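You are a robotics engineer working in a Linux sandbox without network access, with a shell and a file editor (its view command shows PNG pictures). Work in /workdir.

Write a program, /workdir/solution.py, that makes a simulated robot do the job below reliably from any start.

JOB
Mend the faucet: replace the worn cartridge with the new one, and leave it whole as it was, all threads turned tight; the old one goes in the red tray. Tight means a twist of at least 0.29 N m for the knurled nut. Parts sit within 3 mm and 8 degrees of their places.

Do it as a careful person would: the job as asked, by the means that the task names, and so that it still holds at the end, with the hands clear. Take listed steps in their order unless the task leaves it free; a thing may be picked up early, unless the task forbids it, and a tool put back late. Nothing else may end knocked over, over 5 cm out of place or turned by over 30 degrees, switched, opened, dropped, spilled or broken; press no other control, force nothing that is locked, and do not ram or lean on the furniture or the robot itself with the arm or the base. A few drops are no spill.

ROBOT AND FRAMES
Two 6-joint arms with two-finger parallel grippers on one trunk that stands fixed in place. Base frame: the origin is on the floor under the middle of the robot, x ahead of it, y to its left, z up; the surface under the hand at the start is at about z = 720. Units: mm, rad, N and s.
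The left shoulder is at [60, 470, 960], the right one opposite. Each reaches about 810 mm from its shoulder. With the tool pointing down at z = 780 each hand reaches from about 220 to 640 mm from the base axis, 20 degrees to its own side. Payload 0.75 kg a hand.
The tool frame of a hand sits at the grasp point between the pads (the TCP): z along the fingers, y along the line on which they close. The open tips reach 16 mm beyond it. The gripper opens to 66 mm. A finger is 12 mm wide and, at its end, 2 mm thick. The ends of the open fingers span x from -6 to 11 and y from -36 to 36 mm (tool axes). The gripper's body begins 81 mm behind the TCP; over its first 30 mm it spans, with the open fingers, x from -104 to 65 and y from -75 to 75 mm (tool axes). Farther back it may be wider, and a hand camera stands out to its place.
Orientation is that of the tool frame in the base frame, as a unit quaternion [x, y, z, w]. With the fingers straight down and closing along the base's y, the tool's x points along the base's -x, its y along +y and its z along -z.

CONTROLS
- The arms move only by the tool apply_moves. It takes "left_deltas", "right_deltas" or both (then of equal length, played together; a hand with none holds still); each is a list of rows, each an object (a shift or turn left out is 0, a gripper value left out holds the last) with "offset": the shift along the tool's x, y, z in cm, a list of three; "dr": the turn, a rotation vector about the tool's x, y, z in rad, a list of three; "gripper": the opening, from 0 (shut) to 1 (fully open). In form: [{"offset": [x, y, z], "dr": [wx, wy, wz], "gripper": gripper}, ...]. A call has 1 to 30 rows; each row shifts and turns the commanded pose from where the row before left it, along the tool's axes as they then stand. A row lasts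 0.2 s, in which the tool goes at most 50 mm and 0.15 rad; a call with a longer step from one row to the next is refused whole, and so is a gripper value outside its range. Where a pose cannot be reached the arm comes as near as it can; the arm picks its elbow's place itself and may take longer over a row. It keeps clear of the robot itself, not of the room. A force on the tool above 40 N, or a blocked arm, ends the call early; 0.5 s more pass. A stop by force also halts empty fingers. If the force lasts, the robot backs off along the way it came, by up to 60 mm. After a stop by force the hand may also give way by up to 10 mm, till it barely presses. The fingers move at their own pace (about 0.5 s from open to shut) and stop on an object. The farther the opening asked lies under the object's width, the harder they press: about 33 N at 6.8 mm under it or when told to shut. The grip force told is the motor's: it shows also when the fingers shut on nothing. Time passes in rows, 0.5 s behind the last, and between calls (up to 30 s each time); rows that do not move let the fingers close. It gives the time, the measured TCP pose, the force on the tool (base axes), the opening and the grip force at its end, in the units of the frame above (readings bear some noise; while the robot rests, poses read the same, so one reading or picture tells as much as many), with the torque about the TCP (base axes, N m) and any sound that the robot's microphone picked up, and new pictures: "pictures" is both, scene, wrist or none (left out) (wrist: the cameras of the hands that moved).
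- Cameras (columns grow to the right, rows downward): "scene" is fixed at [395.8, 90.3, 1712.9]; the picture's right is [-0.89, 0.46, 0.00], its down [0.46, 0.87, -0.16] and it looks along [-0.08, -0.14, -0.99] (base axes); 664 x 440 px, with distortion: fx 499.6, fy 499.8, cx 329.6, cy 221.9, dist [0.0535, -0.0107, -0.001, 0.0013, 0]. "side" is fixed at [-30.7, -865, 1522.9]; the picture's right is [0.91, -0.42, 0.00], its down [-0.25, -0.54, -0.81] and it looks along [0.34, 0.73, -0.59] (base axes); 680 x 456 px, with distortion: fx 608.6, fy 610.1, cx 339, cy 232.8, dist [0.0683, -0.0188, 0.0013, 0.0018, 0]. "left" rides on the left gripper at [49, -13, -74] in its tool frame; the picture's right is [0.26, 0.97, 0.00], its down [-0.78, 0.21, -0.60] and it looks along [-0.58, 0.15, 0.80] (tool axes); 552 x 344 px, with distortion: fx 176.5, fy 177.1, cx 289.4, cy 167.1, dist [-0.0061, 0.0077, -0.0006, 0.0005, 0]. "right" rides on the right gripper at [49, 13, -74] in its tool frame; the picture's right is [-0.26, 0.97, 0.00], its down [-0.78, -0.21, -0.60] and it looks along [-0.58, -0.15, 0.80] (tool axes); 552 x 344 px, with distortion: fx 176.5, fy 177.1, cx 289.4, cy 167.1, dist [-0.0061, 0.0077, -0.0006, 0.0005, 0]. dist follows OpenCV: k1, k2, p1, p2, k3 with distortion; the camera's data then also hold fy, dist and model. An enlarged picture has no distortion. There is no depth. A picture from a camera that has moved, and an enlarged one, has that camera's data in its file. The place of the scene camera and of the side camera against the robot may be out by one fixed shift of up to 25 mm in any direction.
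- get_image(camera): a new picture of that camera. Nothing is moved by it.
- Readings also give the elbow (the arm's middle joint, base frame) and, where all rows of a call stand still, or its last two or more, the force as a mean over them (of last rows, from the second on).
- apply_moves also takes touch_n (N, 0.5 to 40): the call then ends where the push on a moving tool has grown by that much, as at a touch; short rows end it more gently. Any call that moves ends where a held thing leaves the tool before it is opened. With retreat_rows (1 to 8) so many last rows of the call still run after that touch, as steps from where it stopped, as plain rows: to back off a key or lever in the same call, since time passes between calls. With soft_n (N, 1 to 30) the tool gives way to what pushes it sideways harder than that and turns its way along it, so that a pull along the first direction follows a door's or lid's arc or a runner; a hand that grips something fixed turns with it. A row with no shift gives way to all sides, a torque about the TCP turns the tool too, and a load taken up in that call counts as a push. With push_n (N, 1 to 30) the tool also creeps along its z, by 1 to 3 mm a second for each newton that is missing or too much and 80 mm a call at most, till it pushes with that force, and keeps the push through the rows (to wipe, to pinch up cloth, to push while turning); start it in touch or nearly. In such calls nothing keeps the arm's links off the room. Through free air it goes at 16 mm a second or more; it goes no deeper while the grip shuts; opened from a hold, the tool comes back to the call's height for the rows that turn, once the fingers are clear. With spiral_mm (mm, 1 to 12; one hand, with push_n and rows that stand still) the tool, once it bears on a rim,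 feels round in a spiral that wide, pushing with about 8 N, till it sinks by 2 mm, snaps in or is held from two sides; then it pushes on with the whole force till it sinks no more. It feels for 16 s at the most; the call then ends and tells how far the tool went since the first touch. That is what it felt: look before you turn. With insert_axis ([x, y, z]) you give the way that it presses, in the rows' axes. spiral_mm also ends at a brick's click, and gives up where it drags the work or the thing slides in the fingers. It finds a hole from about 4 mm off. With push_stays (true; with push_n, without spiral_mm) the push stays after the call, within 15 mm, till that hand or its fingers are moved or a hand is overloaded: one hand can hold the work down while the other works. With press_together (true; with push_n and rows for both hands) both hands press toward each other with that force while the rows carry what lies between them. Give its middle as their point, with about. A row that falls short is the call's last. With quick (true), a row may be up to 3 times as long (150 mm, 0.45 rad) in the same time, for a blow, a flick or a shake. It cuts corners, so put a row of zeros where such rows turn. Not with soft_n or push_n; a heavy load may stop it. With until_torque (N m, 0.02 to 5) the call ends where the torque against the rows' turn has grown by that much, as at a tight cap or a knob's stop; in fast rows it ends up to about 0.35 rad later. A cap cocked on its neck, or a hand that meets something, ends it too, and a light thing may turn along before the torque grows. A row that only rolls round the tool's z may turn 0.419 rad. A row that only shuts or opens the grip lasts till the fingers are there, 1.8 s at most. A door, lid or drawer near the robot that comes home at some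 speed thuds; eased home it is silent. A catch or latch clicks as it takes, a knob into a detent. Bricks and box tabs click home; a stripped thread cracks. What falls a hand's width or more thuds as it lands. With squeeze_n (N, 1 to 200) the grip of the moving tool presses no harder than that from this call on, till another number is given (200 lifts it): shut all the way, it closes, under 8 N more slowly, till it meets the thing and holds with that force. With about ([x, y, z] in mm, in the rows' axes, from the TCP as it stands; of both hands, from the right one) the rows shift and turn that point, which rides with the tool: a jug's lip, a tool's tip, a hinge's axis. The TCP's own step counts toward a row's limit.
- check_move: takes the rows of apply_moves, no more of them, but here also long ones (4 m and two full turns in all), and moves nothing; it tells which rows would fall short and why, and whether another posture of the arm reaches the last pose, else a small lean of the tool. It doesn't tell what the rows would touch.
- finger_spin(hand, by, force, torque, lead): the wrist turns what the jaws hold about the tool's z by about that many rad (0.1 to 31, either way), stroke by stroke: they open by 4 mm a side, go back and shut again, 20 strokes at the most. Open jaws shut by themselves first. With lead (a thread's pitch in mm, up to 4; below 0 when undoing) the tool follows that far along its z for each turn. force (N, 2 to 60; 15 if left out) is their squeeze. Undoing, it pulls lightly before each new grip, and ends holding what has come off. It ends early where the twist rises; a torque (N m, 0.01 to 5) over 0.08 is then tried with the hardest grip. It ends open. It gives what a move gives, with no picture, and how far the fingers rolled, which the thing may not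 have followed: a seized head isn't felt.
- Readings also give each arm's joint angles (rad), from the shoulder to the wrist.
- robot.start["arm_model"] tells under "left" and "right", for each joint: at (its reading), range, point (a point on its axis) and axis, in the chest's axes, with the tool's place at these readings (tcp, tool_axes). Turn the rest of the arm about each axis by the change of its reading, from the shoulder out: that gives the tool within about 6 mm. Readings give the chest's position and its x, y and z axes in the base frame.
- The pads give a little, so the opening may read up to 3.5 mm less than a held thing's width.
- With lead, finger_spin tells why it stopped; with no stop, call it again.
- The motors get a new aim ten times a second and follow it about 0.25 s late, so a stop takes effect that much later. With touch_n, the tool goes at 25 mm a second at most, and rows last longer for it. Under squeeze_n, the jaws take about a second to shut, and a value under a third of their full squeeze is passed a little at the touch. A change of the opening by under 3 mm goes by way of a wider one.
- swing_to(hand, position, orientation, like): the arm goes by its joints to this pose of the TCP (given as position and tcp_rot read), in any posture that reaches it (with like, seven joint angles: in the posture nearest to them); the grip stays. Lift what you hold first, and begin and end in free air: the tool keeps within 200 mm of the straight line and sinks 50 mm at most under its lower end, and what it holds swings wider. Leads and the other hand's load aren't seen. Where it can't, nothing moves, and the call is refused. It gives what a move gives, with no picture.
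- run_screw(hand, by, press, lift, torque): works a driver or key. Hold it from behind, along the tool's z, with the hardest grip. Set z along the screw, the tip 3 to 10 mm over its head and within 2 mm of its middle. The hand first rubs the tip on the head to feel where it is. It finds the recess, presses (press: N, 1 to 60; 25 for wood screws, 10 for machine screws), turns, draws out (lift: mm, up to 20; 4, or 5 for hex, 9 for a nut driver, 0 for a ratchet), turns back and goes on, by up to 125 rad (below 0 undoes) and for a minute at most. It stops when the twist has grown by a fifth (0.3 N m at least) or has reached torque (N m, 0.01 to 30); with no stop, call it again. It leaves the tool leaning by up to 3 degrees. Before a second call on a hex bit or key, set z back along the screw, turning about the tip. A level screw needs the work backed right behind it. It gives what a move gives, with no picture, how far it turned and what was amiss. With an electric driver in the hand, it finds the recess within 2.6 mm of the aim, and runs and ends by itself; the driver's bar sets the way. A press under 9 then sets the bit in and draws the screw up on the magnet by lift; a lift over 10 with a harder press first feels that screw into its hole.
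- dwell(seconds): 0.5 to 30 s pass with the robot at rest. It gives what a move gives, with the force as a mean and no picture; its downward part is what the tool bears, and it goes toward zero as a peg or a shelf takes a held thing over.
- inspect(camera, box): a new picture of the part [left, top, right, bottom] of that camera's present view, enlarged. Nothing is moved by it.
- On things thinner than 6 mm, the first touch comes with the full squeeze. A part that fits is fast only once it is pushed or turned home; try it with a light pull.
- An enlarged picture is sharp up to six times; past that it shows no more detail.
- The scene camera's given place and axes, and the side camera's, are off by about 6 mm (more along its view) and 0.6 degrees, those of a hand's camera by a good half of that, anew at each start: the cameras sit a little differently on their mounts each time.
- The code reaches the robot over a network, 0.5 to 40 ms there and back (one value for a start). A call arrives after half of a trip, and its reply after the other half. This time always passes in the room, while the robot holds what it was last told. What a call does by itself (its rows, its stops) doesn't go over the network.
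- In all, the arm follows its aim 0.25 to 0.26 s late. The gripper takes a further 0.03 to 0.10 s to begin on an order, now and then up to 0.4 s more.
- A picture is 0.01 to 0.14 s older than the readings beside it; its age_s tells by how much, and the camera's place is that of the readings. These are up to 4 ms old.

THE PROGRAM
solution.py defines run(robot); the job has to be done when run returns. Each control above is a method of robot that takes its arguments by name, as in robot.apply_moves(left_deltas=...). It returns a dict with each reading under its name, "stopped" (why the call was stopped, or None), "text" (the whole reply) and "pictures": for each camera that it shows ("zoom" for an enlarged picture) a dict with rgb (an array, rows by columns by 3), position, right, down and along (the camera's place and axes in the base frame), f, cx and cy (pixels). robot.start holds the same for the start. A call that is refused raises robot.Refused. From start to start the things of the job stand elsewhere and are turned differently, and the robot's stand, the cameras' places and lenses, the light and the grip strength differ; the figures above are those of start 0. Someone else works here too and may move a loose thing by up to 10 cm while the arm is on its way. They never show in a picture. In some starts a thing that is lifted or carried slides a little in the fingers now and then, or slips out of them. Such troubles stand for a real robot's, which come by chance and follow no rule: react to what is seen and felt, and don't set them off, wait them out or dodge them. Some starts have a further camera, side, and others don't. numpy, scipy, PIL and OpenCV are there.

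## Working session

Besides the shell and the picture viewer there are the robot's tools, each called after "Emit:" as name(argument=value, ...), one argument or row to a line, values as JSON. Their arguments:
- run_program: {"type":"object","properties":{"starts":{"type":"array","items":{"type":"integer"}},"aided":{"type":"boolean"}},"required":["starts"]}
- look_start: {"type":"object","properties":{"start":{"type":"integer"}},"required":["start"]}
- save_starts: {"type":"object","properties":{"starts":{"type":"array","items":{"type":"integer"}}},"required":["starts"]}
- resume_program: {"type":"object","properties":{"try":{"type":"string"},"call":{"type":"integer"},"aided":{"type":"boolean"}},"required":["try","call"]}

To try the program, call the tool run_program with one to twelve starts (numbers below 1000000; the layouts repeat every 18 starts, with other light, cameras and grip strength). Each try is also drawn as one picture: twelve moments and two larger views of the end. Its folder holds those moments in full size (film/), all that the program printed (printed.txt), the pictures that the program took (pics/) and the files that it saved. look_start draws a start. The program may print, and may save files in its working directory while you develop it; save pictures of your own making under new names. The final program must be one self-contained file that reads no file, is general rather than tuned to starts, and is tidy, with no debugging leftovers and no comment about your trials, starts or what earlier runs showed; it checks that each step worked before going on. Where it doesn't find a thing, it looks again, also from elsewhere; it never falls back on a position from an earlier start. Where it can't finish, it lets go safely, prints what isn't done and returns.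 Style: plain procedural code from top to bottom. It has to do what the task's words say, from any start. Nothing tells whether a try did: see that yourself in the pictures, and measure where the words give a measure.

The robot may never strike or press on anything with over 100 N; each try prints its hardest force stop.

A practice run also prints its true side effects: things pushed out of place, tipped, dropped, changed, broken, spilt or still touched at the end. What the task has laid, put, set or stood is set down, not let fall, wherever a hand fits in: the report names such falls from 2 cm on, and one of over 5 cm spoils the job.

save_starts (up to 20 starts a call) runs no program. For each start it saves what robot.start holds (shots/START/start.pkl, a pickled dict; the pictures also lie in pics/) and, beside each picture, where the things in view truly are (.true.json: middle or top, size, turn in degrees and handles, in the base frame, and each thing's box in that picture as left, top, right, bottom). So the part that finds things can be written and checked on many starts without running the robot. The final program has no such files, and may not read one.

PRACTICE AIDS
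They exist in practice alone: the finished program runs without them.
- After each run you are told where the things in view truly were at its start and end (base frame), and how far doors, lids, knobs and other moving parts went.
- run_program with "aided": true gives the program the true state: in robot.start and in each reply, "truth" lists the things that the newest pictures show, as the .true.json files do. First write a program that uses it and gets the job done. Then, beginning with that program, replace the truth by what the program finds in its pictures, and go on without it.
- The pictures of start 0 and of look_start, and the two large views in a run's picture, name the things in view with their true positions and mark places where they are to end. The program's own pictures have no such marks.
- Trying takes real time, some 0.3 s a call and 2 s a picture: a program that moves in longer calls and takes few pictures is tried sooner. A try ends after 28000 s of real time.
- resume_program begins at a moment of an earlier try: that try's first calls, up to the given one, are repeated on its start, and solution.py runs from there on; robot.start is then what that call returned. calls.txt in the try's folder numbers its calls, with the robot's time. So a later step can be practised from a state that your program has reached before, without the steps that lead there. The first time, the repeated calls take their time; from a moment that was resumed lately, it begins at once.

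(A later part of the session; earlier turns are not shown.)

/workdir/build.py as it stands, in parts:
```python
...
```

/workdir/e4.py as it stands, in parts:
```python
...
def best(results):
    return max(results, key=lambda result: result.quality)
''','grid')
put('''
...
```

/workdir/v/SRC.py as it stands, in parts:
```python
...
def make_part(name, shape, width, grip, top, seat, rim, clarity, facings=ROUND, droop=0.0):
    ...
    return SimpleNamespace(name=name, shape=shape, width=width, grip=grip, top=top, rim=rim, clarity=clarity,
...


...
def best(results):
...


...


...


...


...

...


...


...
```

View /workdir/v/a.png

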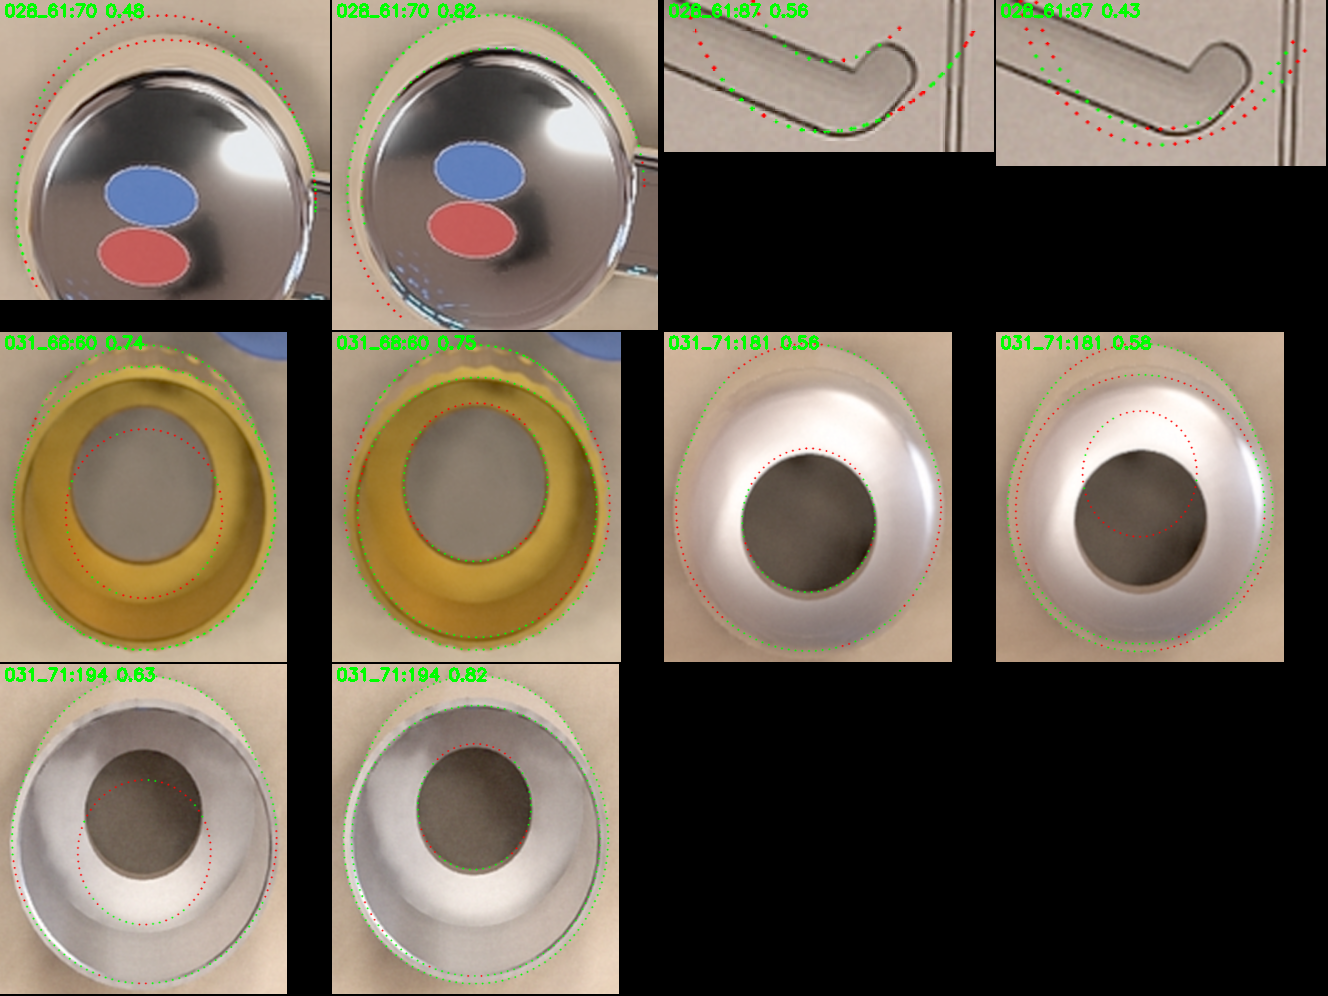

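```bash
cd /workdir && cat > e2.py <<'E'
from ed import *
sub('''    return max(results, key=lambda result: result.evidence)
''','''    return max(results, key=lambda result: result.quality)
''')
sub('''guesses[index], doubt, screens))
    return best(results)''','''guesses[index], doubt, screens))
    return max(results, key=lambda result: result.evidence)''')
sub('''    found = fit(view, thing.shape, guesses, spans, [50, 50, 5, tilt, tilt, 0.2], screens_for(view, thing), 5)
''','''    doubt = [50, 50, max(5, spans[2] - 3), tilt, tilt, 0.2]
    found = fit(view, thing.shape, guesses, spans, doubt, screens_for(view, thing), 5)
''')
put('''
def match_marks(view, part, guesses, spans):
    """As match, but the hole or the dots, which tell the part's way up, count extra."""
    found = match(view, part, guesses, spans)
    edge = outline(view, part.shape, found.pose, screens_for(view, part))
    marks = np.isin(edge.looks, (BLUE, RED, HOLE))
    if marks.any():
        strength = find_edges(view, edge, found.pose, 3)[1][marks]
        found.quality += 0.25 * (np.mean(strength > 0.4) - found.quality)
        note('     marks', np.mean(strength > 0.4), found.quality)  #DBG
    return found
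''','match')
sub('results = [match(view, part, rests','results = [match_marks(view, part, rests',2)
sub('tipped = match(view, part, leaning','tipped = match_marks(view, part, leaning')
# pass_over
sub('''    for distance, spans, yaws in ((110, None, None), (60, (14, 14, 10), range(-45, 45, 15)), (30, (5, 5, 5), [0])):''',
'''    for distance, span in ((110, 32), (60, 12), (30, 5)):''')
sub('''        if spans and not see(look(taker), part, spans, yaws if part.facings is SQUARE else [0], 0.45):
''','''        view = look(taker, box_round(taker, place_of(part), 70 + span))
        if not see(view, part, [span] * 3, range(-45, 45, 15) if part.facings is SQUARE and span > 5 else [0], 0.45):
''')
# shut_on
sub('''        raise Mishap(f'the fingers missed the {part.name}')
    arm.part,''','''        raise Mishap(f'the fingers missed the {part.name}')
    held[1, 3] -= carry(held, part.middle)[1]
    arm.part,''')
sub('''    obstacles = np.concatenate(obstacles + [grid((0, 660, 0), 10) + PLATFORM_EDGE])
''','''    obstacles += [carry(bot.faucet.pose, grid((65, 75, 0), 5) + UP * 12), grid((0, 660, 0), 10) + PLATFORM_EDGE]
    obstacles = np.concatenate(obstacles)
''')
sub('''            for goal in goals:
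                cost += awk''','''            cost += sum(30 * (line @ (stand @ hold)[:3, 1]) ** 4 for line in part.failed_lines)
            for goal in goals:
                cost += awk''')
sub('''    if creep(arm, goal(1.5), -2.0, 2.0) > 3:
        raise Mishap(f'the fingers do not get down round the {part.name}')
    settle(arm, goal(0), 0.8, 3.0)
    shut_on(arm, part)
''','''    if creep(arm, goal(1.5), -2.0, 2.0) > 3:
        part.failed_lines.append(tool_pose(arm)[:3, 1])
        raise Mishap(f'the fingers do not get down round the {part.name}')
    settle(arm, goal(0), 0.8, 3.0)
    shut_on(arm, part)
    part.failed_lines.clear()
''')
sub('''pose=None,
                           middle=UP * shape[0].corners[:, 2].max() / 2)''','''pose=None,
                           middle=UP * shape[0].corners[:, 2].max() / 2, failed_lines=[])''')
sub('''(own > 270) & (own < 520) & (other > 625)''','''(own > 270) & (own < 560)''')
sub('''    effort = 8 * np.maximum(0, reach - 470) + (reach if shared else length(CELLS - bot.faucet.pose[:2, 3]))
''','''    effort = reach if shared else length(CELLS - bot.faucet.pose[:2, 3]) + 400 * (other < 625)
    effort = effort + 8 * np.maximum(0, reach - 470)
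''')
E
python3 e2.py; cat > g9.py <<'E'
from lab import *
make_things(); D=pickle.load(open('ud.pkl','rb')); R={}
note=lambda *a:None; trace_fit=note
for d,n,name,k,v,place,screens,t in D:
    v.maps=None
    for p in (bot.dome,bot.nut,bot.handle):
        if p is bot.handle and name!='handle': continue
        if p.name!=name and len(R.get((p.name,'on',name,k),[]))>5: continue
        screens_for=lambda *a: screens if p.name==name else []
        row=[match_marks(v,p,rests(p,place,tilt),(8,8,8)).quality for tilt in (0,180)]
        row.append(row[0]-row[1])
        R.setdefault((p.name,'on',name,k),[]).append(row)
    v.maps=None
    if k==90: print(d,n,t)
for k,r in sorted(R.items(),key=str): print(k,len(r),*np.percentile(r,[0,10,50,100],axis=0).T.round(2))
E
time python3 g9.py | cut -c1-250
```

```text
    see 121 dome q 0.49 [328.3 466.5 712.5 0.0 -0.0 -6.8]
     marks 0.68 0.54
    see 121 dome q 0.52 [328.8 468.2 747.3 -1.1 -2.1 2.4]
     marks 0.19 0.44
    see 121 nut q 0.92 [327.9 467.9 724.0 -0.1 -0.0 -0.8]
     marks 1.0 0.94
    see 121 nut q 0.49 [328.0 467.9 750.1 6.8 2.6 0.5]
     marks 0.56 0.51
    see 136 dome q 0.83 [312.2 347.5 724.6 0.3 -0.1 -2.3]
     marks 1.0 0.87
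    see 136 dome q 0.61 [312.3 347.5 759.0 -0.0 0.1 -2.6]
     marks 0.31 0.54
    see 136 nut q 0.57 [315.3 347.5 728.5 -0.3 -0.0 -1.3]
     marks 0.88 0.65
    see 136 nut q 0.55 [315.4 347.4 755.1 5.7 0.5 -0.1]
     marks 0.65 0.57
    see 146 dome q 0.5 [296.3 177.7 722.1 0.0 -0.0 1.8]
     marks 0.94 0.61
    see 146 dome q 0.52 [298.6 177.1 754.3 -1.1 -4.3 7.2]
     marks 0.9 0.61
    see 146 nut q 0.58 [304.3 180.4 705.5 0.1 -0.0 6.2]
     marks 0.66 0.6
    see 146 nut q 0.59 [301.1 181.0 747.8 2.3 2.0 4.4]
     marks 0.79 0.64
    see 146 handle q 0.8 [306.6 175.3 709.4 -2.0 7.0 -1.5]
     marks 1.0 0.85
    see 146 handle q 0.71 [304.3 178.1 739.3 1.4 4.8 -6.2]
    see 122 dome q 0.45 [315.2 -560.4 714.7 -0.1 -0.0 0.5]
     marks 0.75 0.53
    see 122 dome q 0.54 [317.3 -560.2 747.7 -0.9 -0.3 0.6]
     marks 0.2 0.45
    see 122 nut q 0.93 [316.4 -559.7 724.9 -0.2 0.2 -0.3]
     marks 1.0 0.95
    see 122 nut q 0.49 [316.3 -559.7 753.0 0.5 -0.2 0.7]
     marks 0.32 0.45
    see 128 dome q 0.45 [308.5 -469.3 712.1 -0.0 0.0 -4.8]
     marks 0.61 0.49
    see 128 dome q 0.55 [308.7 -470.9 745.9 4.2 -0.5 -0.6]
     marks 0.3 0.49
    see 128 nut q 0.92 [307.4 -470.7 724.8 -0.2 0.1 -0.7]
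     marks 1.0 0.94
    see 128 nut q 0.49 [307.3 -470.6 752.9 0.4 -0.0 -1.8]
     marks 0.24 0.43
    see 143 dome q 0.91 [402.7 -491.1 724.9 -0.1 -0.0 -0.8]
     marks 1.0 0.93
    see 143 dome q 0.62 [402.7 -491.2 759.0 -0.1 0.2 0.6]
     marks 0.33 0.55
    see 143 nut q 0.67 [406.7 -492.1 720.8 -0.2 0.1 -0.9]
     marks 1.0 0.76
    see 143 nut q 0.46 [405.6 -489.8 734.4 -4.1 2.1 2.5]
     marks 0.41 0.45
    see 153 dome q 0.46 [533.1 -472.8 717.9 -0.0 -0.1 -8.4]
     marks 0.79 0.55
    see 153 dome q 0.5 [528.0 -472.2 746.2 -1.4 -3.5 2.2]
     marks 0.97 0.62
    see 153 nut q 0.57 [529.1 -471.2 710.7 -0.1 0.0 -7.1]
     marks 0.64 0.59
    see 153 nut q 0.75 [532.3 -470.7 732.5 2.6 -0.3 -3.7]
     marks 0.69 0.73
    see 153 handle q 0.78 [530.0 -470.0 727.3 -2.8 2.1 -0.2]
     marks 1.0 0.84
    see 153 handle q 0.7 [531.4 -469.9 741.8 -2.1 -0.8 -7.1]
    see 131 dome q 0.35 [307.4 -352.0 708.1 -0.2 0.1 -6.9]
     marks 0.54 0.4
    see 131 dome q 0.46 [305.7 -351.0 747.0 -0.8 -0.5 -1.7]
     marks 0.11 0.37
    see 131 nut q 0.92 [304.7 -351.2 724.1 -0.2 0.0 -0.4]
     marks 1.0 0.94
    see 131 nut q 0.46 [304.6 -351.2 752.4 0.7 0.0 -0.4]
     marks 0.24 0.4
    see 146 dome q 0.75 [407.0 -375.2 723.8 0.1 0.1 -1.3]
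     marks 1.0 0.81
    see 146 dome q 0.5 [409.5 -375.4 752.5 -3.5 0.2 1.5]
     marks 0.15 0.41
    see 146 nut q 0.54 [410.6 -374.8 724.0 -0.2 -0.0 -0.4]
     marks 0.75 0.59
    see 146 nut q 0.46 [412.8 -374.2 746.5 3.9 1.3 5.0]
     marks 0.33 0.43
    see 156 dome q 0.41 [366.5 -275.2 716.7 0.0 -0.0 5.1]
     marks 0.91 0.54
    see 156 dome q 0.45 [369.5 -269.6 750.1 -0.4 -0.8 -5.4]
     marks 0.77 0.53
    see 156 nut q 0.5 [371.2 -274.2 715.2 -0.0 -0.0 -3.6]
     marks 0.61 0.53
    see 156 nut q 0.65 [374.0 -270.8 741.2 3.0 -1.0 -3.2]
     marks 0.61 0.64
    see 156 handle q 0.75 [373.0 -271.7 725.0 -2.6 0.1 -1.9]
     marks 1.0 0.82
    see 156 handle q 0.7 [370.7 -272.2 743.9 7.6 -0.8 -7.1]
    see 131 dome q 0.36 [431.2 -417.1 704.8 -0.3 0.1 1.6]
     marks 0.42 0.37
    see 131 dome q 0.49 [428.6 -415.9 746.7 1.0 -0.1 -1.0]
     marks 0.13 0.4
    see 131 nut q 0.89 [427.6 -415.8 724.4 -0.2 0.1 -1.1]
     marks 0.96 0.91
    see 131 nut q 0.45 [427.6 -415.8 750.8 6.8 -0.6 -2.0]
     marks 0.44 0.45
    see 146 dome q 0.87 [287.3 -152.9 723.5 0.2 0.1 -0.5]
     marks 1.0 0.91
    see 146 dome q 0.56 [287.6 -152.9 757.3 -0.6 -0.0 -1.3]
     marks 0.29 0.49
    see 146 nut q 0.56 [290.1 -150.0 718.5 -0.2 -0.1 -3.6]
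     marks 1.0 0.67
    see 146 nut q 0.51 [289.3 -150.8 755.3 6.0 3.9 -5.8]
     marks 0.89 0.61
    see 156 dome q 0.37 [511.3 -352.2 718.1 -0.0 -0.0 5.4]
     marks 0.71 0.45
    see 156 dome q 0.43 [513.8 -345.4 754.6 -0.2 -0.6 7.3]
     marks 0.7 0.5
    see 156 nut q 0.58 [517.1 -348.1 712.0 -0.0 0.0 4.5]
     marks 0.53 0.57
    see 156 nut q 0.69 [519.0 -348.5 736.9 1.1 1.6 -1.5]
     marks 0.48 0.64
    see 156 handle q 0.83 [517.0 -348.1 726.4 -2.8 0.7 1.8]
     marks 1.0 0.88
    see 156 handle q 0.63 [515.1 -348.3 747.7 5.5 1.1 -3.6]
    see 122 dome q 0.39 [341.1 -538.9 707.5 -0.2 -0.0 1.3]
     marks 0.6 0.44
    see 122 dome q 0.31 [337.6 -538.6 747.8 0.8 -0.4 3.2]
     marks 0.18 0.27
    see 122 nut q 0.93 [339.2 -539.8 721.0 0.2 0.1 2.2]
     marks 1.0 0.95
    see 122 nut q 0.43 [339.4 -539.8 747.1 6.0 -3.7 0.3]
     marks 0.59 0.47
    see 137 dome q 0.75 [440.7 -494.6 720.0 0.5 -0.1 -1.9]
     marks 1.0 0.81
    see 137 dome q 0.5 [445.0 -495.2 740.5 1.1 0.7 -0.3]
     marks 0.13 0.41
    see 137 nut q 0.66 [444.1 -495.0 717.9 -0.0 -0.0 1.7]
     marks 0.97 0.74
    see 137 nut q 0.51 [440.9 -492.9 758.8 2.4 -0.3 3.9]
     marks 0.25 0.44
    see 147 dome q 0.37 [523.4 -421.7 717.2 0.0 -0.0 8.8]
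     marks 0.75 0.46
    see 147 dome q 0.4 [527.0 -424.1 753.9 0.8 1.7 13.9]
     marks 0.6 0.45
    see 147 nut q 0.57 [528.0 -427.1 706.8 0.1 -0.0 0.6]
     marks 0.47 0.55
    see 147 nut q 0.6 [527.6 -427.4 739.3 0.9 -0.2 2.6]
     marks 0.55 0.59
    see 147 handle q 0.75 [529.0 -426.0 720.9 -2.7 1.4 0.6]
     marks 1.0 0.82
    see 147 handle q 0.66 [527.2 -425.8 739.1 9.7 -2.0 -3.3]
    see 122 nut q 0.9 [530.3 -498.4 720.9 0.0 0.1 1.6]
     marks 0.93 0.9
    see 122 nut q 0.46 [530.3 -498.3 749.1 0.0 -0.4 1.0]
     marks 0.17 0.39
    see 137 dome q 0.86 [391.5 -221.6 723.8 0.2 -0.0 0.3]
     marks 1.0 0.89
    see 137 dome q 0.57 [391.9 -221.7 757.1 -0.6 0.1 2.4]
     marks 0.25 0.49
    see 137 nut q 0.64 [394.9 -220.0 721.2 -0.1 0.0 3.7]
     marks 1.0 0.73
    see 137 nut q 0.46 [395.2 -219.9 756.5 5.0 1.1 -0.7]
     marks 0.89 0.56
    see 147 dome q 0.42 [316.1 -161.7 719.4 0.0 -0.0 -1.7]
     marks 0.8 0.52
    see 147 dome q 0.51 [319.1 -155.2 751.2 -0.5 4.3 11.0]
     marks 0.83 0.59
    see 147 nut q 0.58 [322.2 -156.0 708.5 -0.0 -0.0 -6.9]
     marks 0.6 0.59
    see 147 nut q 0.71 [323.4 -155.4 737.8 2.7 -6.1 7.5]
     marks 0.94 0.77
    see 147 handle q 0.84 [322.6 -156.1 724.8 -1.4 -0.8 -1.0]
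     marks 1.0 0.88
    see 147 handle q 0.7 [320.5 -157.7 749.2 5.6 6.3 -4.7]
    see 123 nut q 0.92 [450.1 428.4 724.8 -0.1 -0.1 -0.2]
     marks 1.0 0.94
    see 123 nut q 0.46 [450.3 428.4 750.8 7.1 1.7 3.0]
     marks 0.42 0.45
    see 138 dome q 0.89 [293.1 110.2 723.8 0.1 -0.2 -0.2]
     marks 1.0 0.92
    see 138 dome q 0.64 [293.6 109.7 756.7 -0.6 0.8 -2.3]
     marks 0.4 0.58
    see 148 handle q 0.75 [500.2 305.0 726.2 -2.9 1.2 0.2]
     marks 1.0 0.81
    see 148 handle q 0.71 [501.7 304.5 738.9 -1.4 1.6 -7.1]
    see 59 dome q 0.86 [333.1 -450.5 723.4 0.1 -0.0 0.1]
     marks 1.0 0.89
    see 59 dome q 0.59 [335.3 -451.3 752.5 -3.1 1.3 0.2]
     marks 0.31 0.52
    see 65 dome q 0.89 [421.4 -426.6 722.6 0.1 -0.1 -0.4]
     marks 1.0 0.92
    see 65 dome q 0.58 [422.3 -426.9 755.0 -1.2 0.8 0.3]
     marks 0.28 0.5
    see 86 dome q 0.45 [398.5 -172.2 728.9 -0.0 -0.0 -2.5]
     marks 0.38 0.43
    see 86 dome q 0.4 [398.2 -172.3 764.0 -0.6 1.0 -1.4]
     marks 0.34 0.38
    see 86 nut q 0.49 [399.7 -167.7 722.8 -0.0 -0.0 4.0]
     marks 0.4 0.47
    see 86 nut q 0.46 [401.5 -173.9 756.6 1.7 -3.2 0.6]
     marks 0.39 0.44
    see 95 nut q 0.91 [445.6 -464.8 722.2 -0.1 0.0 -2.0]
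     marks 0.99 0.93
    see 95 nut q 0.5 [445.7 -464.8 748.4 6.3 -2.2 -0.3]
     marks 0.65 0.54
    see 129 nut q 0.91 [365.5 -386.1 724.1 -0.1 0.1 3.7]
     marks 1.0 0.93
    see 129 nut q 0.46 [365.7 -386.0 750.2 7.0 -0.9 0.4]
     marks 0.61 0.5
    see 144 dome q 0.82 [296.9 -296.2 724.5 0.2 0.0 -0.3]
     marks 1.0 0.86
    see 144 dome q 0.56 [297.0 -296.2 758.8 -0.2 0.1 -0.8]
     marks 0.42 0.53
    see 151 dome q 0.84 [361.1 -197.7 724.1 0.2 -0.0 0.1]
     marks 1.0 0.88
    see 151 dome q 0.56 [361.0 -197.8 758.7 0.1 0.1 0.7]
     marks 0.24 0.48
    see 161 handle q 0.79 [284.5 -187.6 721.2 -1.0 -0.6 1.6]
     marks 1.0 0.84
    see 161 handle q 0.7 [282.2 -189.5 748.5 7.4 5.5 -1.2]
    see 169 dome q 0.45 [348.6 -130.2 721.9 -0.0 0.0 -0.6]
     marks 0.76 0.53
    see 169 dome q 0.48 [347.3 -134.9 756.1 -0.1 4.7 -4.1]
     marks 0.53 0.49
    see 169 nut q 0.56 [344.6 -133.1 713.5 -0.1 0.0 0.3]
     marks 0.53 0.55
    see 169 nut q 0.63 [345.5 -133.3 740.0 0.4 4.3 3.7]
     marks 0.52 0.6
    see 169 handle q 0.6 [350.0 -133.4 714.9 -8.1 1.1 27.4]
     marks 0.38 0.54
    see 169 handle q 0.77 [345.1 -134.2 747.6 -4.3 4.8 21.9]
    see 184 dome q 0.21 [329.8 56.3 720.4 0.0 0.0 4.5]
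     marks 0.28 0.23
    see 184 dome q 0.23 [330.8 57.4 760.8 -3.0 -7.7 0.6]
     marks 0.21 0.22
    see 184 nut q 0.24 [326.3 58.6 720.4 -0.0 -0.0 2.4]
     marks 0.17 0.22
    see 184 nut q 0.2 [332.3 63.1 749.6 -2.6 -1.3 1.7]
     marks 0.0 0.15
    see 184 handle q 0.26 [330.2 60.8 718.6 2.6 0.4 -96.4]
     marks 0.0 0.19
    see 184 handle q 0.26 [320.8 60.9 746.5 -0.4 -2.8 -158.3]
028_start58 184 {'name': 'faucet handle', 'centre': [316.0, 69.0, 885.0], 'size': [111.0, 44.0, 35.0], 'yaw': -94.0, 'tilt': 91, 'foot_top_z': [828.0, 941.0]}
    see 189 dome q 0.22 [562.8 -148.4 718.2 -0.0 -0.0 -0.1]
     marks 0.32 0.24
    see 189 dome q 0.19 [560.9 -148.4 757.9 -0.5 3.1 -0.6]
     marks 0.25 0.21
    see 189 nut q 0.24 [562.8 -146.2 722.4 -0.0 -0.0 2.8]
     marks 0.32 0.26
    see 189 nut q 0.2 [561.5 -145.8 749.6 -1.1 3.2 1.7]
     marks 0.26 0.21
    see 189 handle q 0.39 [561.6 -141.6 716.8 2.2 2.8 -81.0]
     marks 0.5 0.41
    see 189 handle q 0.28 [560.9 -143.7 745.4 0.3 6.0 -78.5]
    see 197 dome q 0.26 [641.2 250.6 717.9 -0.0 -0.0 -2.7]
     marks 0.23 0.25
    see 197 dome q 0.33 [632.3 236.7 757.1 -3.1 2.4 -0.1]
     marks 0.63 0.41
    see 197 nut q 0.23 [638.2 249.1 724.6 -0.0 0.0 -1.5]
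     marks 0.17 0.21
    see 197 nut q 0.28 [630.2 236.3 755.9 3.3 4.9 -0.0]
     marks 0.47 0.32
    see 197 handle q 0.36 [637.9 248.2 716.5 -4.7 -4.1 103.5]
     marks 0.38 0.37
    see 197 handle q 0.32 [632.0 249.3 750.7 7.5 -4.8 -167.5]
028_start58 197 {'name': 'faucet handle', 'centre': [646.0, 233.0, 882.0], 'size': [111.0, 44.0, 35.0], 'yaw': 160.0, 'tilt': 91, 'foot_top_z': [822.0, 941.0]}
    see 202 dome q 0.25 [501.0 402.6 722.4 -0.0 -0.0 0.3]
     marks 0.18 0.23
    see 202 dome q 0.2 [501.0 402.4 762.6 -2.1 1.4 0.5]
     marks 0.0 0.15
    see 202 nut q 0.18 [493.6 409.7 720.8 0.0 -0.0 2.4]
     marks 0.0 0.14
    see 202 nut q 0.16 [494.5 401.3 747.7 2.0 -7.0 -1.3]
     marks 0.15 0.16
    see 202 handle q 0.22 [496.4 399.2 720.6 0.7 -0.4 -107.2]
     marks 0.0 0.16
    see 202 handle q 0.24 [494.9 402.1 748.3 2.0 0.3 -109.3]
028_start58 202 {'name': 'faucet handle', 'centre': [489.0, 399.0, 882.0], 'size': [111.0, 44.0, 35.0], 'yaw': -37.0, 'tilt': 90, 'foot_top_z': [826.0, 938.0]}
    see 207 dome q 0.39 [357.3 571.0 726.4 0.0 0.0 0.4]
     marks 0.3 0.37
    see 207 dome q 0.38 [356.1 572.2 764.3 1.0 -2.8 0.9]
     marks 0.14 0.32
    see 207 nut q 0.37 [353.2 574.8 722.6 0.0 -0.0 -2.1]
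     marks 0.17 0.32
    see 207 nut q 0.35 [355.1 574.5 749.4 -0.1 1.0 4.6]
     marks 0.09 0.29
    see 207 handle q 0.33 [357.1 573.9 715.8 -1.8 0.0 -106.3]
     marks 0.35 0.33
    see 207 handle q 0.37 [352.4 573.8 756.5 1.8 -1.2 -101.8]
028_start58 207 {'name': 'faucet handle', 'centre': [355.0, 562.0, 882.0], 'size': [111.0, 44.0, 35.0], 'yaw': -14.0, 'tilt': 90, 'foot_top_z': [826.0, 938.0]}
    see 210 dome q 0.35 [437.9 540.5 719.1 0.0 -0.0 -2.5]
     marks 0.79 0.46
    see 210 dome q 0.32 [432.8 540.9 758.9 2.1 3.1 1.9]
     marks 0.63 0.4
    see 210 nut q 0.38 [437.6 543.0 719.5 -0.0 0.0 -2.1]
     marks 0.63 0.45
    see 210 nut q 0.32 [434.6 534.1 744.1 5.4 3.2 -1.8]
     marks 0.45 0.36
    see 210 handle q 0.46 [438.9 539.0 714.8 0.2 -0.7 90.8]
     marks 0.27 0.42
    see 210 handle q 0.47 [440.7 541.9 742.9 -1.8 3.5 91.4]
028_start58 210 {'name': 'faucet handle', 'centre': [431.0, 530.0, 881.0], 'size': [111.0, 44.0, 35.0], 'yaw': -16.0, 'tilt': 91, 'foot_top_z': [824.0, 937.0]}
    see 212 dome q 0.42 [551.7 -628.7 717.8 -0.0 0.0 -9.1]
     marks 0.79 0.51
    see 212 dome q 0.45 [546.3 -631.6 763.9 4.1 1.2 3.9]
     marks 0.73 0.52
    see 212 nut q 0.47 [547.1 -630.9 719.3 0.0 -0.0 7.3]
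     marks 0.75 0.54
    see 212 nut q 0.49 [545.8 -630.5 737.2 0.2 -0.7 2.9]
     marks 0.75 0.56
    see 212 handle q 0.42 [551.3 -631.2 711.2 1.0 -1.6 174.0]
     marks 0.58 0.46
    see 212 handle q 0.48 [550.4 -630.6 734.6 -3.2 -3.4 163.7]
    see 214 dome q 0.37 [568.6 544.0 718.1 -0.0 -0.0 -9.5]
     marks 0.79 0.48
    see 214 dome q 0.31 [576.3 546.9 759.0 -0.6 2.3 1.5]
     marks 0.69 0.4
    see 214 nut q 0.36 [575.2 549.4 719.8 0.0 0.0 7.0]
     marks 0.6 0.42
    see 214 nut q 0.35 [576.4 544.4 749.0 0.5 3.9 -2.0]
     marks 0.81 0.46
    see 214 handle q 0.57 [574.3 542.9 720.8 -3.5 -2.1 91.0]
     marks 0.46 0.54
    see 214 handle q 0.46 [572.7 542.0 750.9 -6.8 1.4 91.5]
028_start58 214 {'name': 'faucet handle', 'centre': [568.0, 533.0, 873.0], 'size': [111.0, 44.0, 35.0], 'yaw': -175.0, 'tilt': 90, 'foot_top_z': [817.0, 929.0]}
    see 215 handle q 0.46 [571.7 541.5 722.1 1.2 -3.9 93.0]
     marks 0.21 0.4
    see 215 handle q 0.44 [574.0 550.9 737.4 -2.3 -9.9 87.9]
028_start58 215 {'name': 'faucet handle', 'centre': [587.0, 529.0, 875.0], 'size': [111.0, 44.0, 35.0], 'yaw': -89.0, 'tilt': 90, 'foot_top_z': [818.0, 931.0]}
    see 45 dome q 0.94 [422.8 -144.3 738.2 0.1 0.1 0.5]
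     marks 1.0 0.95
    see 45 dome q 0.48 [426.4 -142.1 764.0 0.9 2.5 -1.8]
     marks 0.23 0.42
    see 79 nut q 0.91 [330.5 -470.3 724.9 -0.1 0.1 0.6]
     marks 1.0 0.93
    see 79 nut q 0.48 [330.4 -470.3 753.1 0.5 -0.0 1.1]
     marks 0.22 0.41
    see 70 dome q 0.31 [301.8 -366.5 716.6 -0.0 -0.0 3.8]
     marks 0.58 0.38
    see 70 dome q 0.39 [303.1 -360.1 743.3 2.2 -1.9 3.6]
     marks 0.75 0.48
    see 70 nut q 0.48 [307.6 -361.2 703.6 0.0 -0.0 -3.4]
     marks 0.33 0.45
    see 70 nut q 0.61 [308.2 -360.9 740.6 2.7 0.5 -3.1]
     marks 0.35 0.55
    see 73 dome q 0.3 [385.2 -195.0 713.6 0.0 0.0 -0.7]
     marks 0.49 0.35
    see 73 dome q 0.31 [382.8 -195.4 752.4 0.5 -1.0 -1.1]
     marks 0.41 0.33
    see 73 nut q 0.32 [382.1 -196.1 729.9 -0.0 -0.0 -4.7]
     marks 0.37 0.33
    see 73 nut q 0.28 [384.5 -197.0 750.4 -0.6 0.4 -0.1]
     marks 0.36 0.3
    see 77 dome q 0.35 [496.5 -595.6 722.6 -0.1 -0.1 4.5]
     marks 0.56 0.4
    see 77 dome q 0.32 [496.9 -592.9 753.9 0.6 -1.4 -4.4]
     marks 0.57 0.38
    see 77 nut q 0.36 [497.9 -590.5 712.5 0.0 -0.0 2.6]
     marks 0.42 0.38
< truncated lines 352-459 >
...53.0 -1.4 0.6 -0.2]
     marks 0.8 0.59
    see 49 nut q 0.61 [520.7 -397.5 715.4 0.0 -0.1 -1.5]
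     marks 0.56 0.6
    see 49 nut q 0.61 [521.8 -396.8 744.0 2.1 2.8 2.3]
     marks 0.67 0.63
    see 49 handle q 0.73 [521.2 -395.3 715.7 7.2 -3.8 20.8]
     marks 0.38 0.64
    see 49 handle q 0.82 [521.9 -396.6 745.1 -3.5 4.0 14.0]
    see 62 dome q 0.47 [521.2 -388.8 717.1 -0.0 -0.0 -2.2]
     marks 0.59 0.5
    see 62 dome q 0.5 [517.9 -390.2 752.3 -1.5 0.4 9.4]
     marks 0.93 0.61
    see 62 nut q 0.65 [522.4 -392.9 708.8 0.1 0.0 10.9]
     marks 0.51 0.61
    see 62 nut q 0.64 [521.3 -393.8 744.4 1.6 3.4 4.0]
     marks 0.76 0.67
    see 62 handle q 0.72 [525.6 -393.7 713.3 -6.7 0.5 14.3]
     marks 0.42 0.64
    see 62 handle q 0.83 [521.4 -393.7 744.1 -3.7 5.2 11.3]
    see 75 dome q 0.49 [521.9 -389.9 713.0 -0.1 -0.0 0.7]
     marks 0.7 0.54
    see 75 dome q 0.49 [516.6 -390.5 754.7 -0.6 1.5 3.5]
     marks 0.9 0.59
    see 75 nut q 0.55 [519.8 -394.2 714.9 0.0 0.0 -5.3]
     marks 0.58 0.56
    see 75 nut q 0.62 [521.5 -394.3 737.2 2.0 3.7 -3.6]
     marks 0.58 0.61
    see 75 handle q 0.71 [520.3 -393.1 715.5 6.5 -2.3 17.2]
     marks 0.38 0.63
    see 75 handle q 0.83 [521.0 -394.2 744.3 -3.6 5.1 10.7]
    see 171 nut q 0.9 [531.1 -499.6 724.8 -0.3 0.1 -0.0]
     marks 0.96 0.91
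    see 171 nut q 0.46 [531.1 -499.6 751.4 6.6 -1.8 2.2]
     marks 0.55 0.49
    see 177 nut q 0.89 [530.3 -496.7 724.7 -0.3 0.1 -5.3]
     marks 0.97 0.91
    see 177 nut q 0.45 [530.3 -496.7 751.0 7.0 -1.7 -1.0]
     marks 0.54 0.47
    see 192 dome q 0.89 [376.1 -436.2 725.3 -0.1 -0.1 -1.0]
     marks 1.0 0.92
    see 192 dome q 0.62 [376.0 -436.3 759.4 0.3 0.2 -1.6]
     marks 0.3 0.54
    see 200 dome q 0.9 [360.1 -261.3 728.3 -0.1 0.0 -0.2]
     marks 1.0 0.92
    see 200 dome q 0.61 [360.2 -261.3 762.3 0.0 -0.0 1.5]
     marks 0.29 0.53
    see 210 handle q 0.84 [482.2 -406.8 727.6 -3.2 1.4 -0.9]
     marks 1.0 0.88
    see 210 handle q 0.68 [480.0 -406.9 747.1 11.1 1.1 -4.6]
    see 218 handle q 0.41 [413.7 -240.6 713.4 -1.6 -5.8 -128.7]
     marks 0.52 0.44
    see 218 handle q 0.51 [411.1 -243.0 740.4 3.8 1.7 -126.4]
031_start63 218 {'name': 'faucet handle', 'centre': [443.0, -258.0, 739.0], 'size': [111.0, 44.0, 35.0], 'yaw': 155.0, 'tilt': 110, 'foot_top_z': [708.0, 770.0]}
    see 219 handle q 0.49 [410.8 -245.4 713.6 6.2 -1.9 -127.1]
     marks 0.54 0.5
    see 219 handle q 0.54 [411.8 -243.3 738.7 -1.6 -1.1 -125.1]
031_start63 219 {'name': 'faucet handle', 'centre': [443.0, -258.0, 739.0], 'size': [111.0, 44.0, 35.0], 'yaw': 155.0, 'tilt': 110, 'foot_top_z': [708.0, 770.0]}
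    see 220 handle q 0.52 [414.9 -250.2 710.2 -1.1 -3.9 -121.8]
     marks 0.58 0.54
    see 220 handle q 0.52 [412.9 -247.6 742.7 2.2 -5.1 -126.2]
031_start63 220 {'name': 'faucet handle', 'centre': [443.0, -258.0, 739.0], 'size': [111.0, 44.0, 35.0], 'yaw': 155.0, 'tilt': 110, 'foot_top_z': [708.0, 770.0]}
    see 222 handle q 0.46 [415.9 -245.9 711.2 0.2 -1.9 -128.1]
     marks 0.38 0.44
    see 222 handle q 0.5 [417.0 -244.6 730.3 1.0 1.9 -125.7]
031_start63 222 {'name': 'faucet handle', 'centre': [443.0, -258.0, 739.0], 'size': [111.0, 44.0, 35.0], 'yaw': 155.0, 'tilt': 110, 'foot_top_z': [708.0, 770.0]}
    see 223 handle q 0.51 [412.1 -246.0 723.4 -0.5 -0.6 -127.0]
     marks 0.38 0.48
    see 223 handle q 0.53 [412.6 -244.1 746.6 2.2 -5.0 -125.4]
031_start63 223 {'name': 'faucet handle', 'centre': [443.0, -258.0, 739.0], 'size': [111.0, 44.0, 35.0], 'yaw': 155.0, 'tilt': 110, 'foot_top_z': [708.0, 770.0]}
    see 224 handle q 0.51 [414.8 -250.3 709.5 -0.5 -4.7 -123.5]
     marks 0.62 0.54
    see 224 handle q 0.56 [413.0 -247.8 742.8 2.7 -4.5 -127.6]
031_start63 224 {'name': 'faucet handle', 'centre': [443.0, -258.0, 739.0], 'size': [111.0, 44.0, 35.0], 'yaw': 155.0, 'tilt': 110, 'foot_top_z': [708.0, 770.0]}
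    see 228 handle q 0.4 [555.5 -81.8 717.2 -0.1 1.2 0.0]
     marks 0.28 0.37
    see 228 handle q 0.45 [556.8 -81.2 743.1 4.4 7.8 -2.2]
    see 238 handle q 0.46 [483.4 -598.4 713.2 6.0 -0.2 170.1]
     marks 0.69 0.52
    see 238 handle q 0.51 [480.4 -596.2 746.9 5.6 0.5 170.8]
    see 239 handle q 0.4 [482.4 -599.4 718.9 4.0 2.1 143.2]
     marks 0.62 0.45
    see 239 handle q 0.45 [481.6 -599.3 746.7 -1.5 -2.7 156.6]
    see 241 handle q 0.45 [483.0 -598.3 714.2 5.0 -1.5 171.2]
     marks 0.65 0.5
    see 241 handle q 0.48 [481.8 -597.9 742.0 2.3 -3.6 -162.6]
    see 243 handle q 0.38 [361.3 -582.7 715.9 -4.9 -2.7 -136.4]
     marks 0.74 0.47
    see 243 handle q 0.46 [361.1 -581.5 737.4 -0.1 -3.2 -176.2]
    see 254 handle q 0.47 [475.4 579.7 715.6 -2.1 -3.5 88.2]
     marks 0.35 0.44
    see 254 handle q 0.43 [473.8 573.7 749.2 -3.9 15.6 90.3]
    see 256 handle q 0.51 [537.1 578.8 715.0 -1.6 -2.4 88.5]
     marks 0.3 0.46
    see 256 handle q 0.41 [542.7 582.3 736.1 0.9 2.2 87.8]
    see 257 handle q 0.42 [543.9 576.7 718.2 -1.1 -5.9 88.1]
     marks 0.29 0.39
    see 257 handle q 0.32 [543.4 584.8 744.2 -3.1 -4.1 88.9]
    see 47 dome q 0.79 [329.3 -316.6 725.0 0.1 -0.0 1.9]
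     marks 1.0 0.84
    see 47 dome q 0.52 [329.9 -316.7 757.7 -0.9 0.3 -1.3]
     marks 0.33 0.47
    see 135 nut q 0.93 [377.2 -210.0 723.7 -0.2 -0.0 1.2]
     marks 1.0 0.95
    see 135 nut q 0.48 [377.2 -210.0 749.9 5.8 3.6 1.4]
     marks 0.44 0.47
    see 141 nut q 0.93 [343.8 -140.0 723.4 -0.1 -0.1 -0.3]
     marks 1.0 0.94
    see 141 nut q 0.43 [343.0 -140.6 761.1 6.4 3.9 0.7]
     marks 0.91 0.55
    see 153 nut q 0.92 [376.0 -412.2 725.5 -0.2 0.0 0.7]
     marks 1.0 0.94
    see 153 nut q 0.49 [376.0 -412.2 751.9 6.4 -0.3 0.3]
     marks 0.51 0.5
    see 168 dome q 0.77 [329.5 -313.5 725.3 0.1 -0.0 0.1]
     marks 1.0 0.83
    see 168 dome q 0.55 [333.8 -312.0 745.5 0.9 -0.4 0.6]
     marks 0.22 0.47
    see 174 dome q 0.8 [330.4 -311.9 724.9 0.1 -0.0 -1.9]
     marks 1.0 0.85
    see 174 dome q 0.53 [331.2 -312.1 757.3 -1.2 0.5 5.8]
     marks 0.26 0.46
    see 184 handle q 0.79 [283.1 -214.6 723.5 -1.5 -1.0 2.6]
     marks 1.0 0.85
    see 184 handle q 0.76 [281.2 -216.1 745.7 9.1 3.9 -0.5]
    see 190 handle q 0.77 [282.6 -221.6 711.0 0.9 0.2 3.5]
     marks 1.0 0.83
    see 190 handle q 0.75 [279.4 -223.4 746.3 9.8 3.5 1.3]
    see 196 handle q 0.77 [280.8 -229.3 711.0 1.0 -0.1 5.0]
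     marks 1.0 0.82
    see 196 handle q 0.71 [277.7 -231.0 745.3 9.8 3.6 2.4]
    see 202 handle q 0.77 [280.7 -235.2 710.9 0.8 0.3 4.4]
     marks 1.0 0.83
    see 202 handle q 0.74 [277.5 -236.7 745.8 9.7 2.4 1.8]
    see 208 handle q 0.77 [279.7 -241.6 711.6 0.7 0.2 5.2]
     marks 1.0 0.83
    see 208 handle q 0.74 [276.5 -243.2 746.2 9.9 1.6 2.4]
    see 128 nut q 0.93 [445.9 -494.6 723.2 -0.1 0.1 0.3]
     marks 1.0 0.95
    see 128 nut q 0.47 [445.9 -494.6 749.8 5.3 -2.2 2.4]
     marks 0.53 0.49
    see 143 dome q 0.84 [286.8 -172.9 723.6 0.1 0.0 -0.8]
     marks 1.0 0.88
    see 143 dome q 0.53 [290.3 -170.3 743.8 -0.8 1.8 -5.1]
     marks 0.12 0.43
    see 153 handle q 0.76 [497.8 -399.1 718.2 -1.0 2.1 0.7]
     marks 1.0 0.82
    see 153 handle q 0.68 [497.4 -400.4 740.4 1.1 3.5 -5.0]
    see 60 dome q 0.46 [378.0 -228.0 714.1 -0.0 0.0 0.5]
     marks 1.0 0.59
    see 60 dome q 0.38 [384.7 -226.8 742.1 1.8 0.4 -0.7]
     marks 0.33 0.37
    see 60 nut q 0.74 [382.7 -225.8 720.3 0.5 0.1 0.7]
     marks 0.42 0.66
    see 60 nut q 0.75 [382.0 -226.1 751.8 0.9 0.3 0.1]
     marks 1.0 0.81
    see 73 nut q 0.93 [285.5 41.0 722.7 -0.0 -0.0 -0.1]
     marks 1.0 0.95
    see 73 nut q 0.49 [285.5 40.9 750.8 0.1 0.2 1.3]
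     marks 0.16 0.4
    see 154 nut q 0.92 [325.1 -526.3 724.1 -0.0 0.3 0.9]
     marks 1.0 0.94
    see 154 nut q 0.39 [322.2 -525.0 760.3 4.8 -2.2 -0.6]
     marks 0.25 0.36
    see 169 dome q 0.77 [285.6 -313.9 723.9 0.2 0.0 0.2]
     marks 1.0 0.82
    see 169 dome q 0.51 [289.3 -312.3 747.5 -2.1 -3.9 2.5]
     marks 0.17 0.43
    see 175 dome q 0.78 [287.2 -314.0 723.9 0.1 0.0 -2.2]
     marks 1.0 0.83
    see 175 dome q 0.54 [291.3 -312.0 744.2 0.8 -0.4 -3.2]
     marks 0.17 0.45
    see 185 handle q 0.73 [475.9 -262.1 723.2 -2.7 0.2 -1.5]
     marks 1.0 0.8
    see 185 handle q 0.67 [473.4 -262.8 745.5 7.3 1.2 -6.0]
    see 191 handle q 0.75 [475.1 -267.6 722.5 -2.6 0.1 -0.3]
     marks 1.0 0.81
    see 191 handle q 0.66 [472.6 -268.4 745.9 6.9 0.9 -5.1]
    see 41 handle q 0.83 [398.1 -262.0 712.2 -6.4 3.0 116.8]
     marks 1.0 0.87
    see 41 handle q 0.72 [395.3 -261.2 737.0 -1.5 -2.8 117.0]
    see 59 dome q 0.92 [422.8 -194.9 723.2 0.1 0.1 -1.2]
     marks 1.0 0.94
    see 59 dome q 0.61 [422.9 -194.8 757.3 -0.1 -0.0 -1.0]
     marks 0.31 0.54
    see 147 nut q 0.92 [411.2 -449.4 723.7 -0.2 0.1 -0.1]
     marks 1.0 0.94
    see 147 nut q 0.44 [411.3 -449.3 749.4 8.6 -2.4 1.2]
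     marks 0.56 0.47
    see 153 nut q 0.93 [347.6 -412.9 723.5 -0.2 0.1 -0.6]
     marks 1.0 0.95
    see 153 nut q 0.42 [344.4 -413.1 760.0 5.2 0.3 1.0]
     marks 0.26 0.38
    see 168 dome q 0.91 [415.1 -235.5 723.3 0.0 0.1 1.3]
     marks 1.0 0.93
    see 168 dome q 0.61 [415.0 -235.4 757.7 0.0 -0.0 -0.9]
     marks 0.27 0.53
    see 178 handle q 0.78 [351.2 -355.4 718.1 -1.5 2.6 0.5]
     marks 1.0 0.83
    see 178 handle q 0.69 [348.0 -355.7 746.6 8.3 4.9 -2.8]
    see 184 handle q 0.77 [347.7 -359.6 724.5 1.6 -2.0 1.7]
     marks 1.0 0.83
    see 184 handle q 0.7 [347.4 -361.8 746.6 7.8 4.8 -2.7]
    see 190 handle q 0.76 [364.3 -361.4 722.6 -2.6 1.3 10.9]
     marks 1.0 0.82
    see 190 handle q 0.69 [362.4 -361.7 741.2 9.5 4.4 7.8]
    see 196 handle q 0.76 [364.1 -369.0 718.9 -2.3 2.3 11.2]
     marks 1.0 0.82
    see 196 handle q 0.7 [360.5 -369.2 749.1 7.4 9.9 9.2]
    see 202 handle q 0.77 [366.8 -375.3 717.4 -1.9 2.6 11.1]
     marks 1.0 0.83
    see 202 handle q 0.69 [363.6 -375.4 745.8 9.2 1.7 6.7]
    see 160 nut q 0.92 [286.7 -248.6 723.3 -0.2 -0.1 -0.6]
     marks 1.0 0.94
    see 160 nut q 0.46 [286.7 -248.7 749.8 5.2 3.1 0.1]
     marks 0.48 0.47
    see 166 nut q 0.91 [288.2 -248.2 723.1 -0.1 -0.1 -0.8]
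     marks 1.0 0.93
    see 166 nut q 0.46 [288.1 -248.2 749.7 5.5 3.1 -3.3]
     marks 0.49 0.47
    see 181 dome q 0.56 [469.2 -534.4 718.3 -0.2 0.1 1.8]
     marks 1.0 0.67
    see 181 dome q 0.58 [469.1 -534.4 757.9 0.0 0.2 -1.2]
     marks 0.2 0.48
    see 194 dome q 0.63 [286.8 12.1 726.3 -0.1 0.0 -0.4]
     marks 0.47 0.59
    see 194 dome q 0.82 [286.7 12.3 766.2 -0.2 0.0 0.1]
     marks 1.0 0.86
    see 194 nut q 0.48 [287.6 10.3 734.1 -0.2 0.0 3.3]
     marks 0.57 0.5
    see 194 nut q 0.48 [285.9 13.5 737.7 1.7 -1.1 -6.5]
     marks 0.3 0.44
    see 207 dome q 0.92 [369.9 -268.9 723.7 0.1 -0.0 -2.2]
     marks 1.0 0.94
    see 207 dome q 0.59 [370.0 -269.0 757.8 -0.1 0.3 -0.2]
     marks 0.18 0.48
    see 213 dome q 0.79 [292.4 -277.0 723.4 0.1 0.0 -0.3]
     marks 1.0 0.85
    see 213 dome q 0.52 [290.5 -277.9 763.5 2.6 1.1 -1.4]
     marks 0.32 0.47
    see 223 handle q 0.79 [317.2 -566.9 728.3 -2.2 3.8 0.3]
     marks 1.0 0.84
    see 223 handle q 0.67 [315.5 -566.6 747.3 8.0 6.9 -1.4]
    see 230 handle q 0.75 [297.0 -585.8 725.4 -2.1 4.3 12.6]
     marks 1.0 0.81
    see 230 handle q 0.7 [295.5 -585.3 746.3 7.2 5.4 11.7]
    see 236 handle q 0.78 [298.6 -592.6 725.8 -1.7 4.4 14.1]
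     marks 1.0 0.83
    see 236 handle q 0.68 [297.6 -592.3 744.9 5.8 2.3 11.1]
    see 81 nut q 0.87 [477.9 463.9 725.8 -0.1 -0.0 0.5]
     marks 0.97 0.89
    see 81 nut q 0.48 [477.8 463.8 752.7 6.2 1.1 -1.0]
     marks 0.32 0.44
    see 155 nut q 0.87 [532.6 460.7 724.8 -0.1 0.0 0.7]
     marks 0.99 0.9
    see 155 nut q 0.47 [532.7 460.6 751.3 5.8 3.2 2.0]
     marks 0.43 0.46
    see 170 dome q 0.8 [301.1 108.7 724.4 0.2 -0.5 -1.1]
     marks 1.0 0.85
    see 170 dome q 0.58 [303.8 107.2 749.5 -1.6 2.3 0.4]
     marks 0.35 0.52
    see 176 dome q 0.83 [301.1 108.0 724.2 0.3 -0.5 -1.0]
     marks 1.0 0.87
    see 176 dome q 0.62 [301.4 107.6 758.1 -0.5 0.6 -0.8]
     marks 0.33 0.55
    see 186 handle q 0.73 [500.2 304.1 725.6 -2.3 1.3 1.5]
     marks 1.0 0.8
    see 186 handle q 0.68 [498.0 304.2 750.8 5.4 0.9 -3.0]
    see 192 handle q 0.74 [503.1 297.4 722.4 -1.2 1.7 -0.8]
     marks 1.0 0.8
    see 192 handle q 0.71 [500.4 297.9 751.1 5.7 0.8 -3.8]
    see 198 handle q 0.73 [503.9 291.9 721.5 -0.9 1.6 -1.7]
     marks 1.0 0.8
    see 198 handle q 0.68 [503.9 291.3 744.8 -0.4 2.9 -6.3]
    see 204 handle q 0.74 [501.9 286.4 722.7 -1.3 1.6 -0.2]
     marks 1.0 0.81
    see 204 handle q 0.69 [499.3 286.9 751.0 6.4 1.6 -2.7]
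    see 210 handle q 0.75 [503.2 280.4 723.1 -1.3 1.5 -0.6]
     marks 1.0 0.81
    see 210 handle q 0.7 [500.8 280.8 750.8 6.4 2.2 -2.7]
('dome', 'on', 'dome', 0) 29 [0.67 0.82 0.88 0.95] [0.41 0.43 0.49 0.58] [0.19 0.33 0.39 0.53]
('dome', 'on', 'dome', 180) 1 [0.59 0.59 0.59 0.59] [0.86 0.86 0.86 0.86] [-0.27 -0.27 -0.27 -0.27]
('dome', 'on', 'handle', 'none') 6 [0.24 0.26 0.5  0.57] [0.21 0.31 0.54 0.57] [-0.14 -0.1  -0.01  0.04]
('dome', 'on', 'handle', 0) 6 [0.45 0.46 0.53 0.61] [0.45 0.47 0.56 0.62] [-0.07 -0.07 -0.02  0.01]
('dome', 'on', 'handle', 180) 5 [0.49 0.49 0.5  0.54] [0.48 0.48 0.59 0.61] [-0.11 -0.1  -0.05  0.04]
('dome', 'on', 'handle', 90) 6 [0.23 0.23 0.31 0.48] [0.15 0.19 0.36 0.41] [-0.16 -0.08  0.05  0.08]
('dome', 'on', 'nut', 'none') 6 [0.3  0.32 0.38 0.53] [0.27 0.3  0.37 0.48] [-0.1  -0.05  0.02  0.09]
('dome', 'on', 'nut', 0) 6 [0.37 0.39 0.46 0.54] [0.27 0.32 0.42 0.49] [-0.02 -0.01  0.05  0.17]
('dome', 'on', 'nut', 180) 1 [0.59 0.59 0.59 0.59] [0.37 0.37 0.37 0.37] [0.22 0.22 0.22 0.22]
('dome', 'on', 'nut', 45) 1 [0.43 0.43 0.43 0.43] [0.38 0.38 0.38 0.38] [0.05 0.05 0.05 0.05]
('handle', 'on', 'handle', 'none') 16 [0.37 0.4  0.46 0.54] [0.28 0.35 0.47 0.81] [-0.27 -0.05  0.01  0.13]
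('handle', 'on', 'handle', 0) 34 [0.8  0.81 0.83 0.88] [0.63 0.67 0.7  0.76] [0.08 0.09 0.13 0.25]
('handle', 'on', 'handle', 180) 5 [0.54 0.55 0.63 0.64] [0.77 0.77 0.82 0.83] [-0.23 -0.23 -0.2  -0.18]
('handle', 'on', 'handle', 90) 13 [0.16 0.22 0.44 0.54] [0.24 0.27 0.47 0.56] [-0.08 -0.07 -0.04  0.09]
('nut', 'on', 'dome', 0) 6 [0.59 0.62 0.7  0.76] [0.43 0.44 0.51 0.61] [0.06 0.07 0.16 0.31]
('nut', 'on', 'dome', 180) 1 [0.5 0.5 0.5 0.5] [0.44 0.44 0.44 0.44] [0.06 0.06 0.06 0.06]
('nut', 'on', 'handle', 'none') 6 [0.26 0.33 0.54 0.55] [0.21 0.28 0.53 0.58] [-0.04 -0.03  0.01  0.05]
('nut', 'on', 'handle', 0) 6 [0.53 0.54 0.58 0.6 ] [0.59 0.61 0.64 0.77] [-0.18 -0.16 -0.09 -0.04]
('nut', 'on', 'handle', 180) 5 [0.54 0.54 0.56 0.61] [0.6  0.6  0.63 0.67] [-0.13 -0.1  -0.05 -0.03]
('nut', 'on', 'handle', 90) 6 [0.14 0.17 0.27 0.45] [0.15 0.16 0.3  0.46] [-0.11 -0.08  0.01  0.09]
('nut', 'on', 'nut', 'none') 6 [0.29 0.31 0.41 0.62] [0.27 0.29 0.35 0.55] [-0.1  -0.05  0.02  0.18]
('nut', 'on', 'nut', 0) 27 [0.89 0.91 0.94 0.95] [0.36 0.4  0.47 0.55] [0.39 0.43 0.46 0.58]
('nut', 'on', 'nut', 180) 1 [0.66 0.66 0.66 0.66] [0.81 0.81 0.81 0.81] [-0.16 -0.16 -0.16 -0.16]
('nut', 'on', 'nut', 45) 1 [0.47 0.47 0.47 0.47] [0.44 0.44 0.44 0.44] [0.03 0.03 0.03 0.03]
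real	2m0.161s
user	1m55.430s
sys	0m1.587s
```

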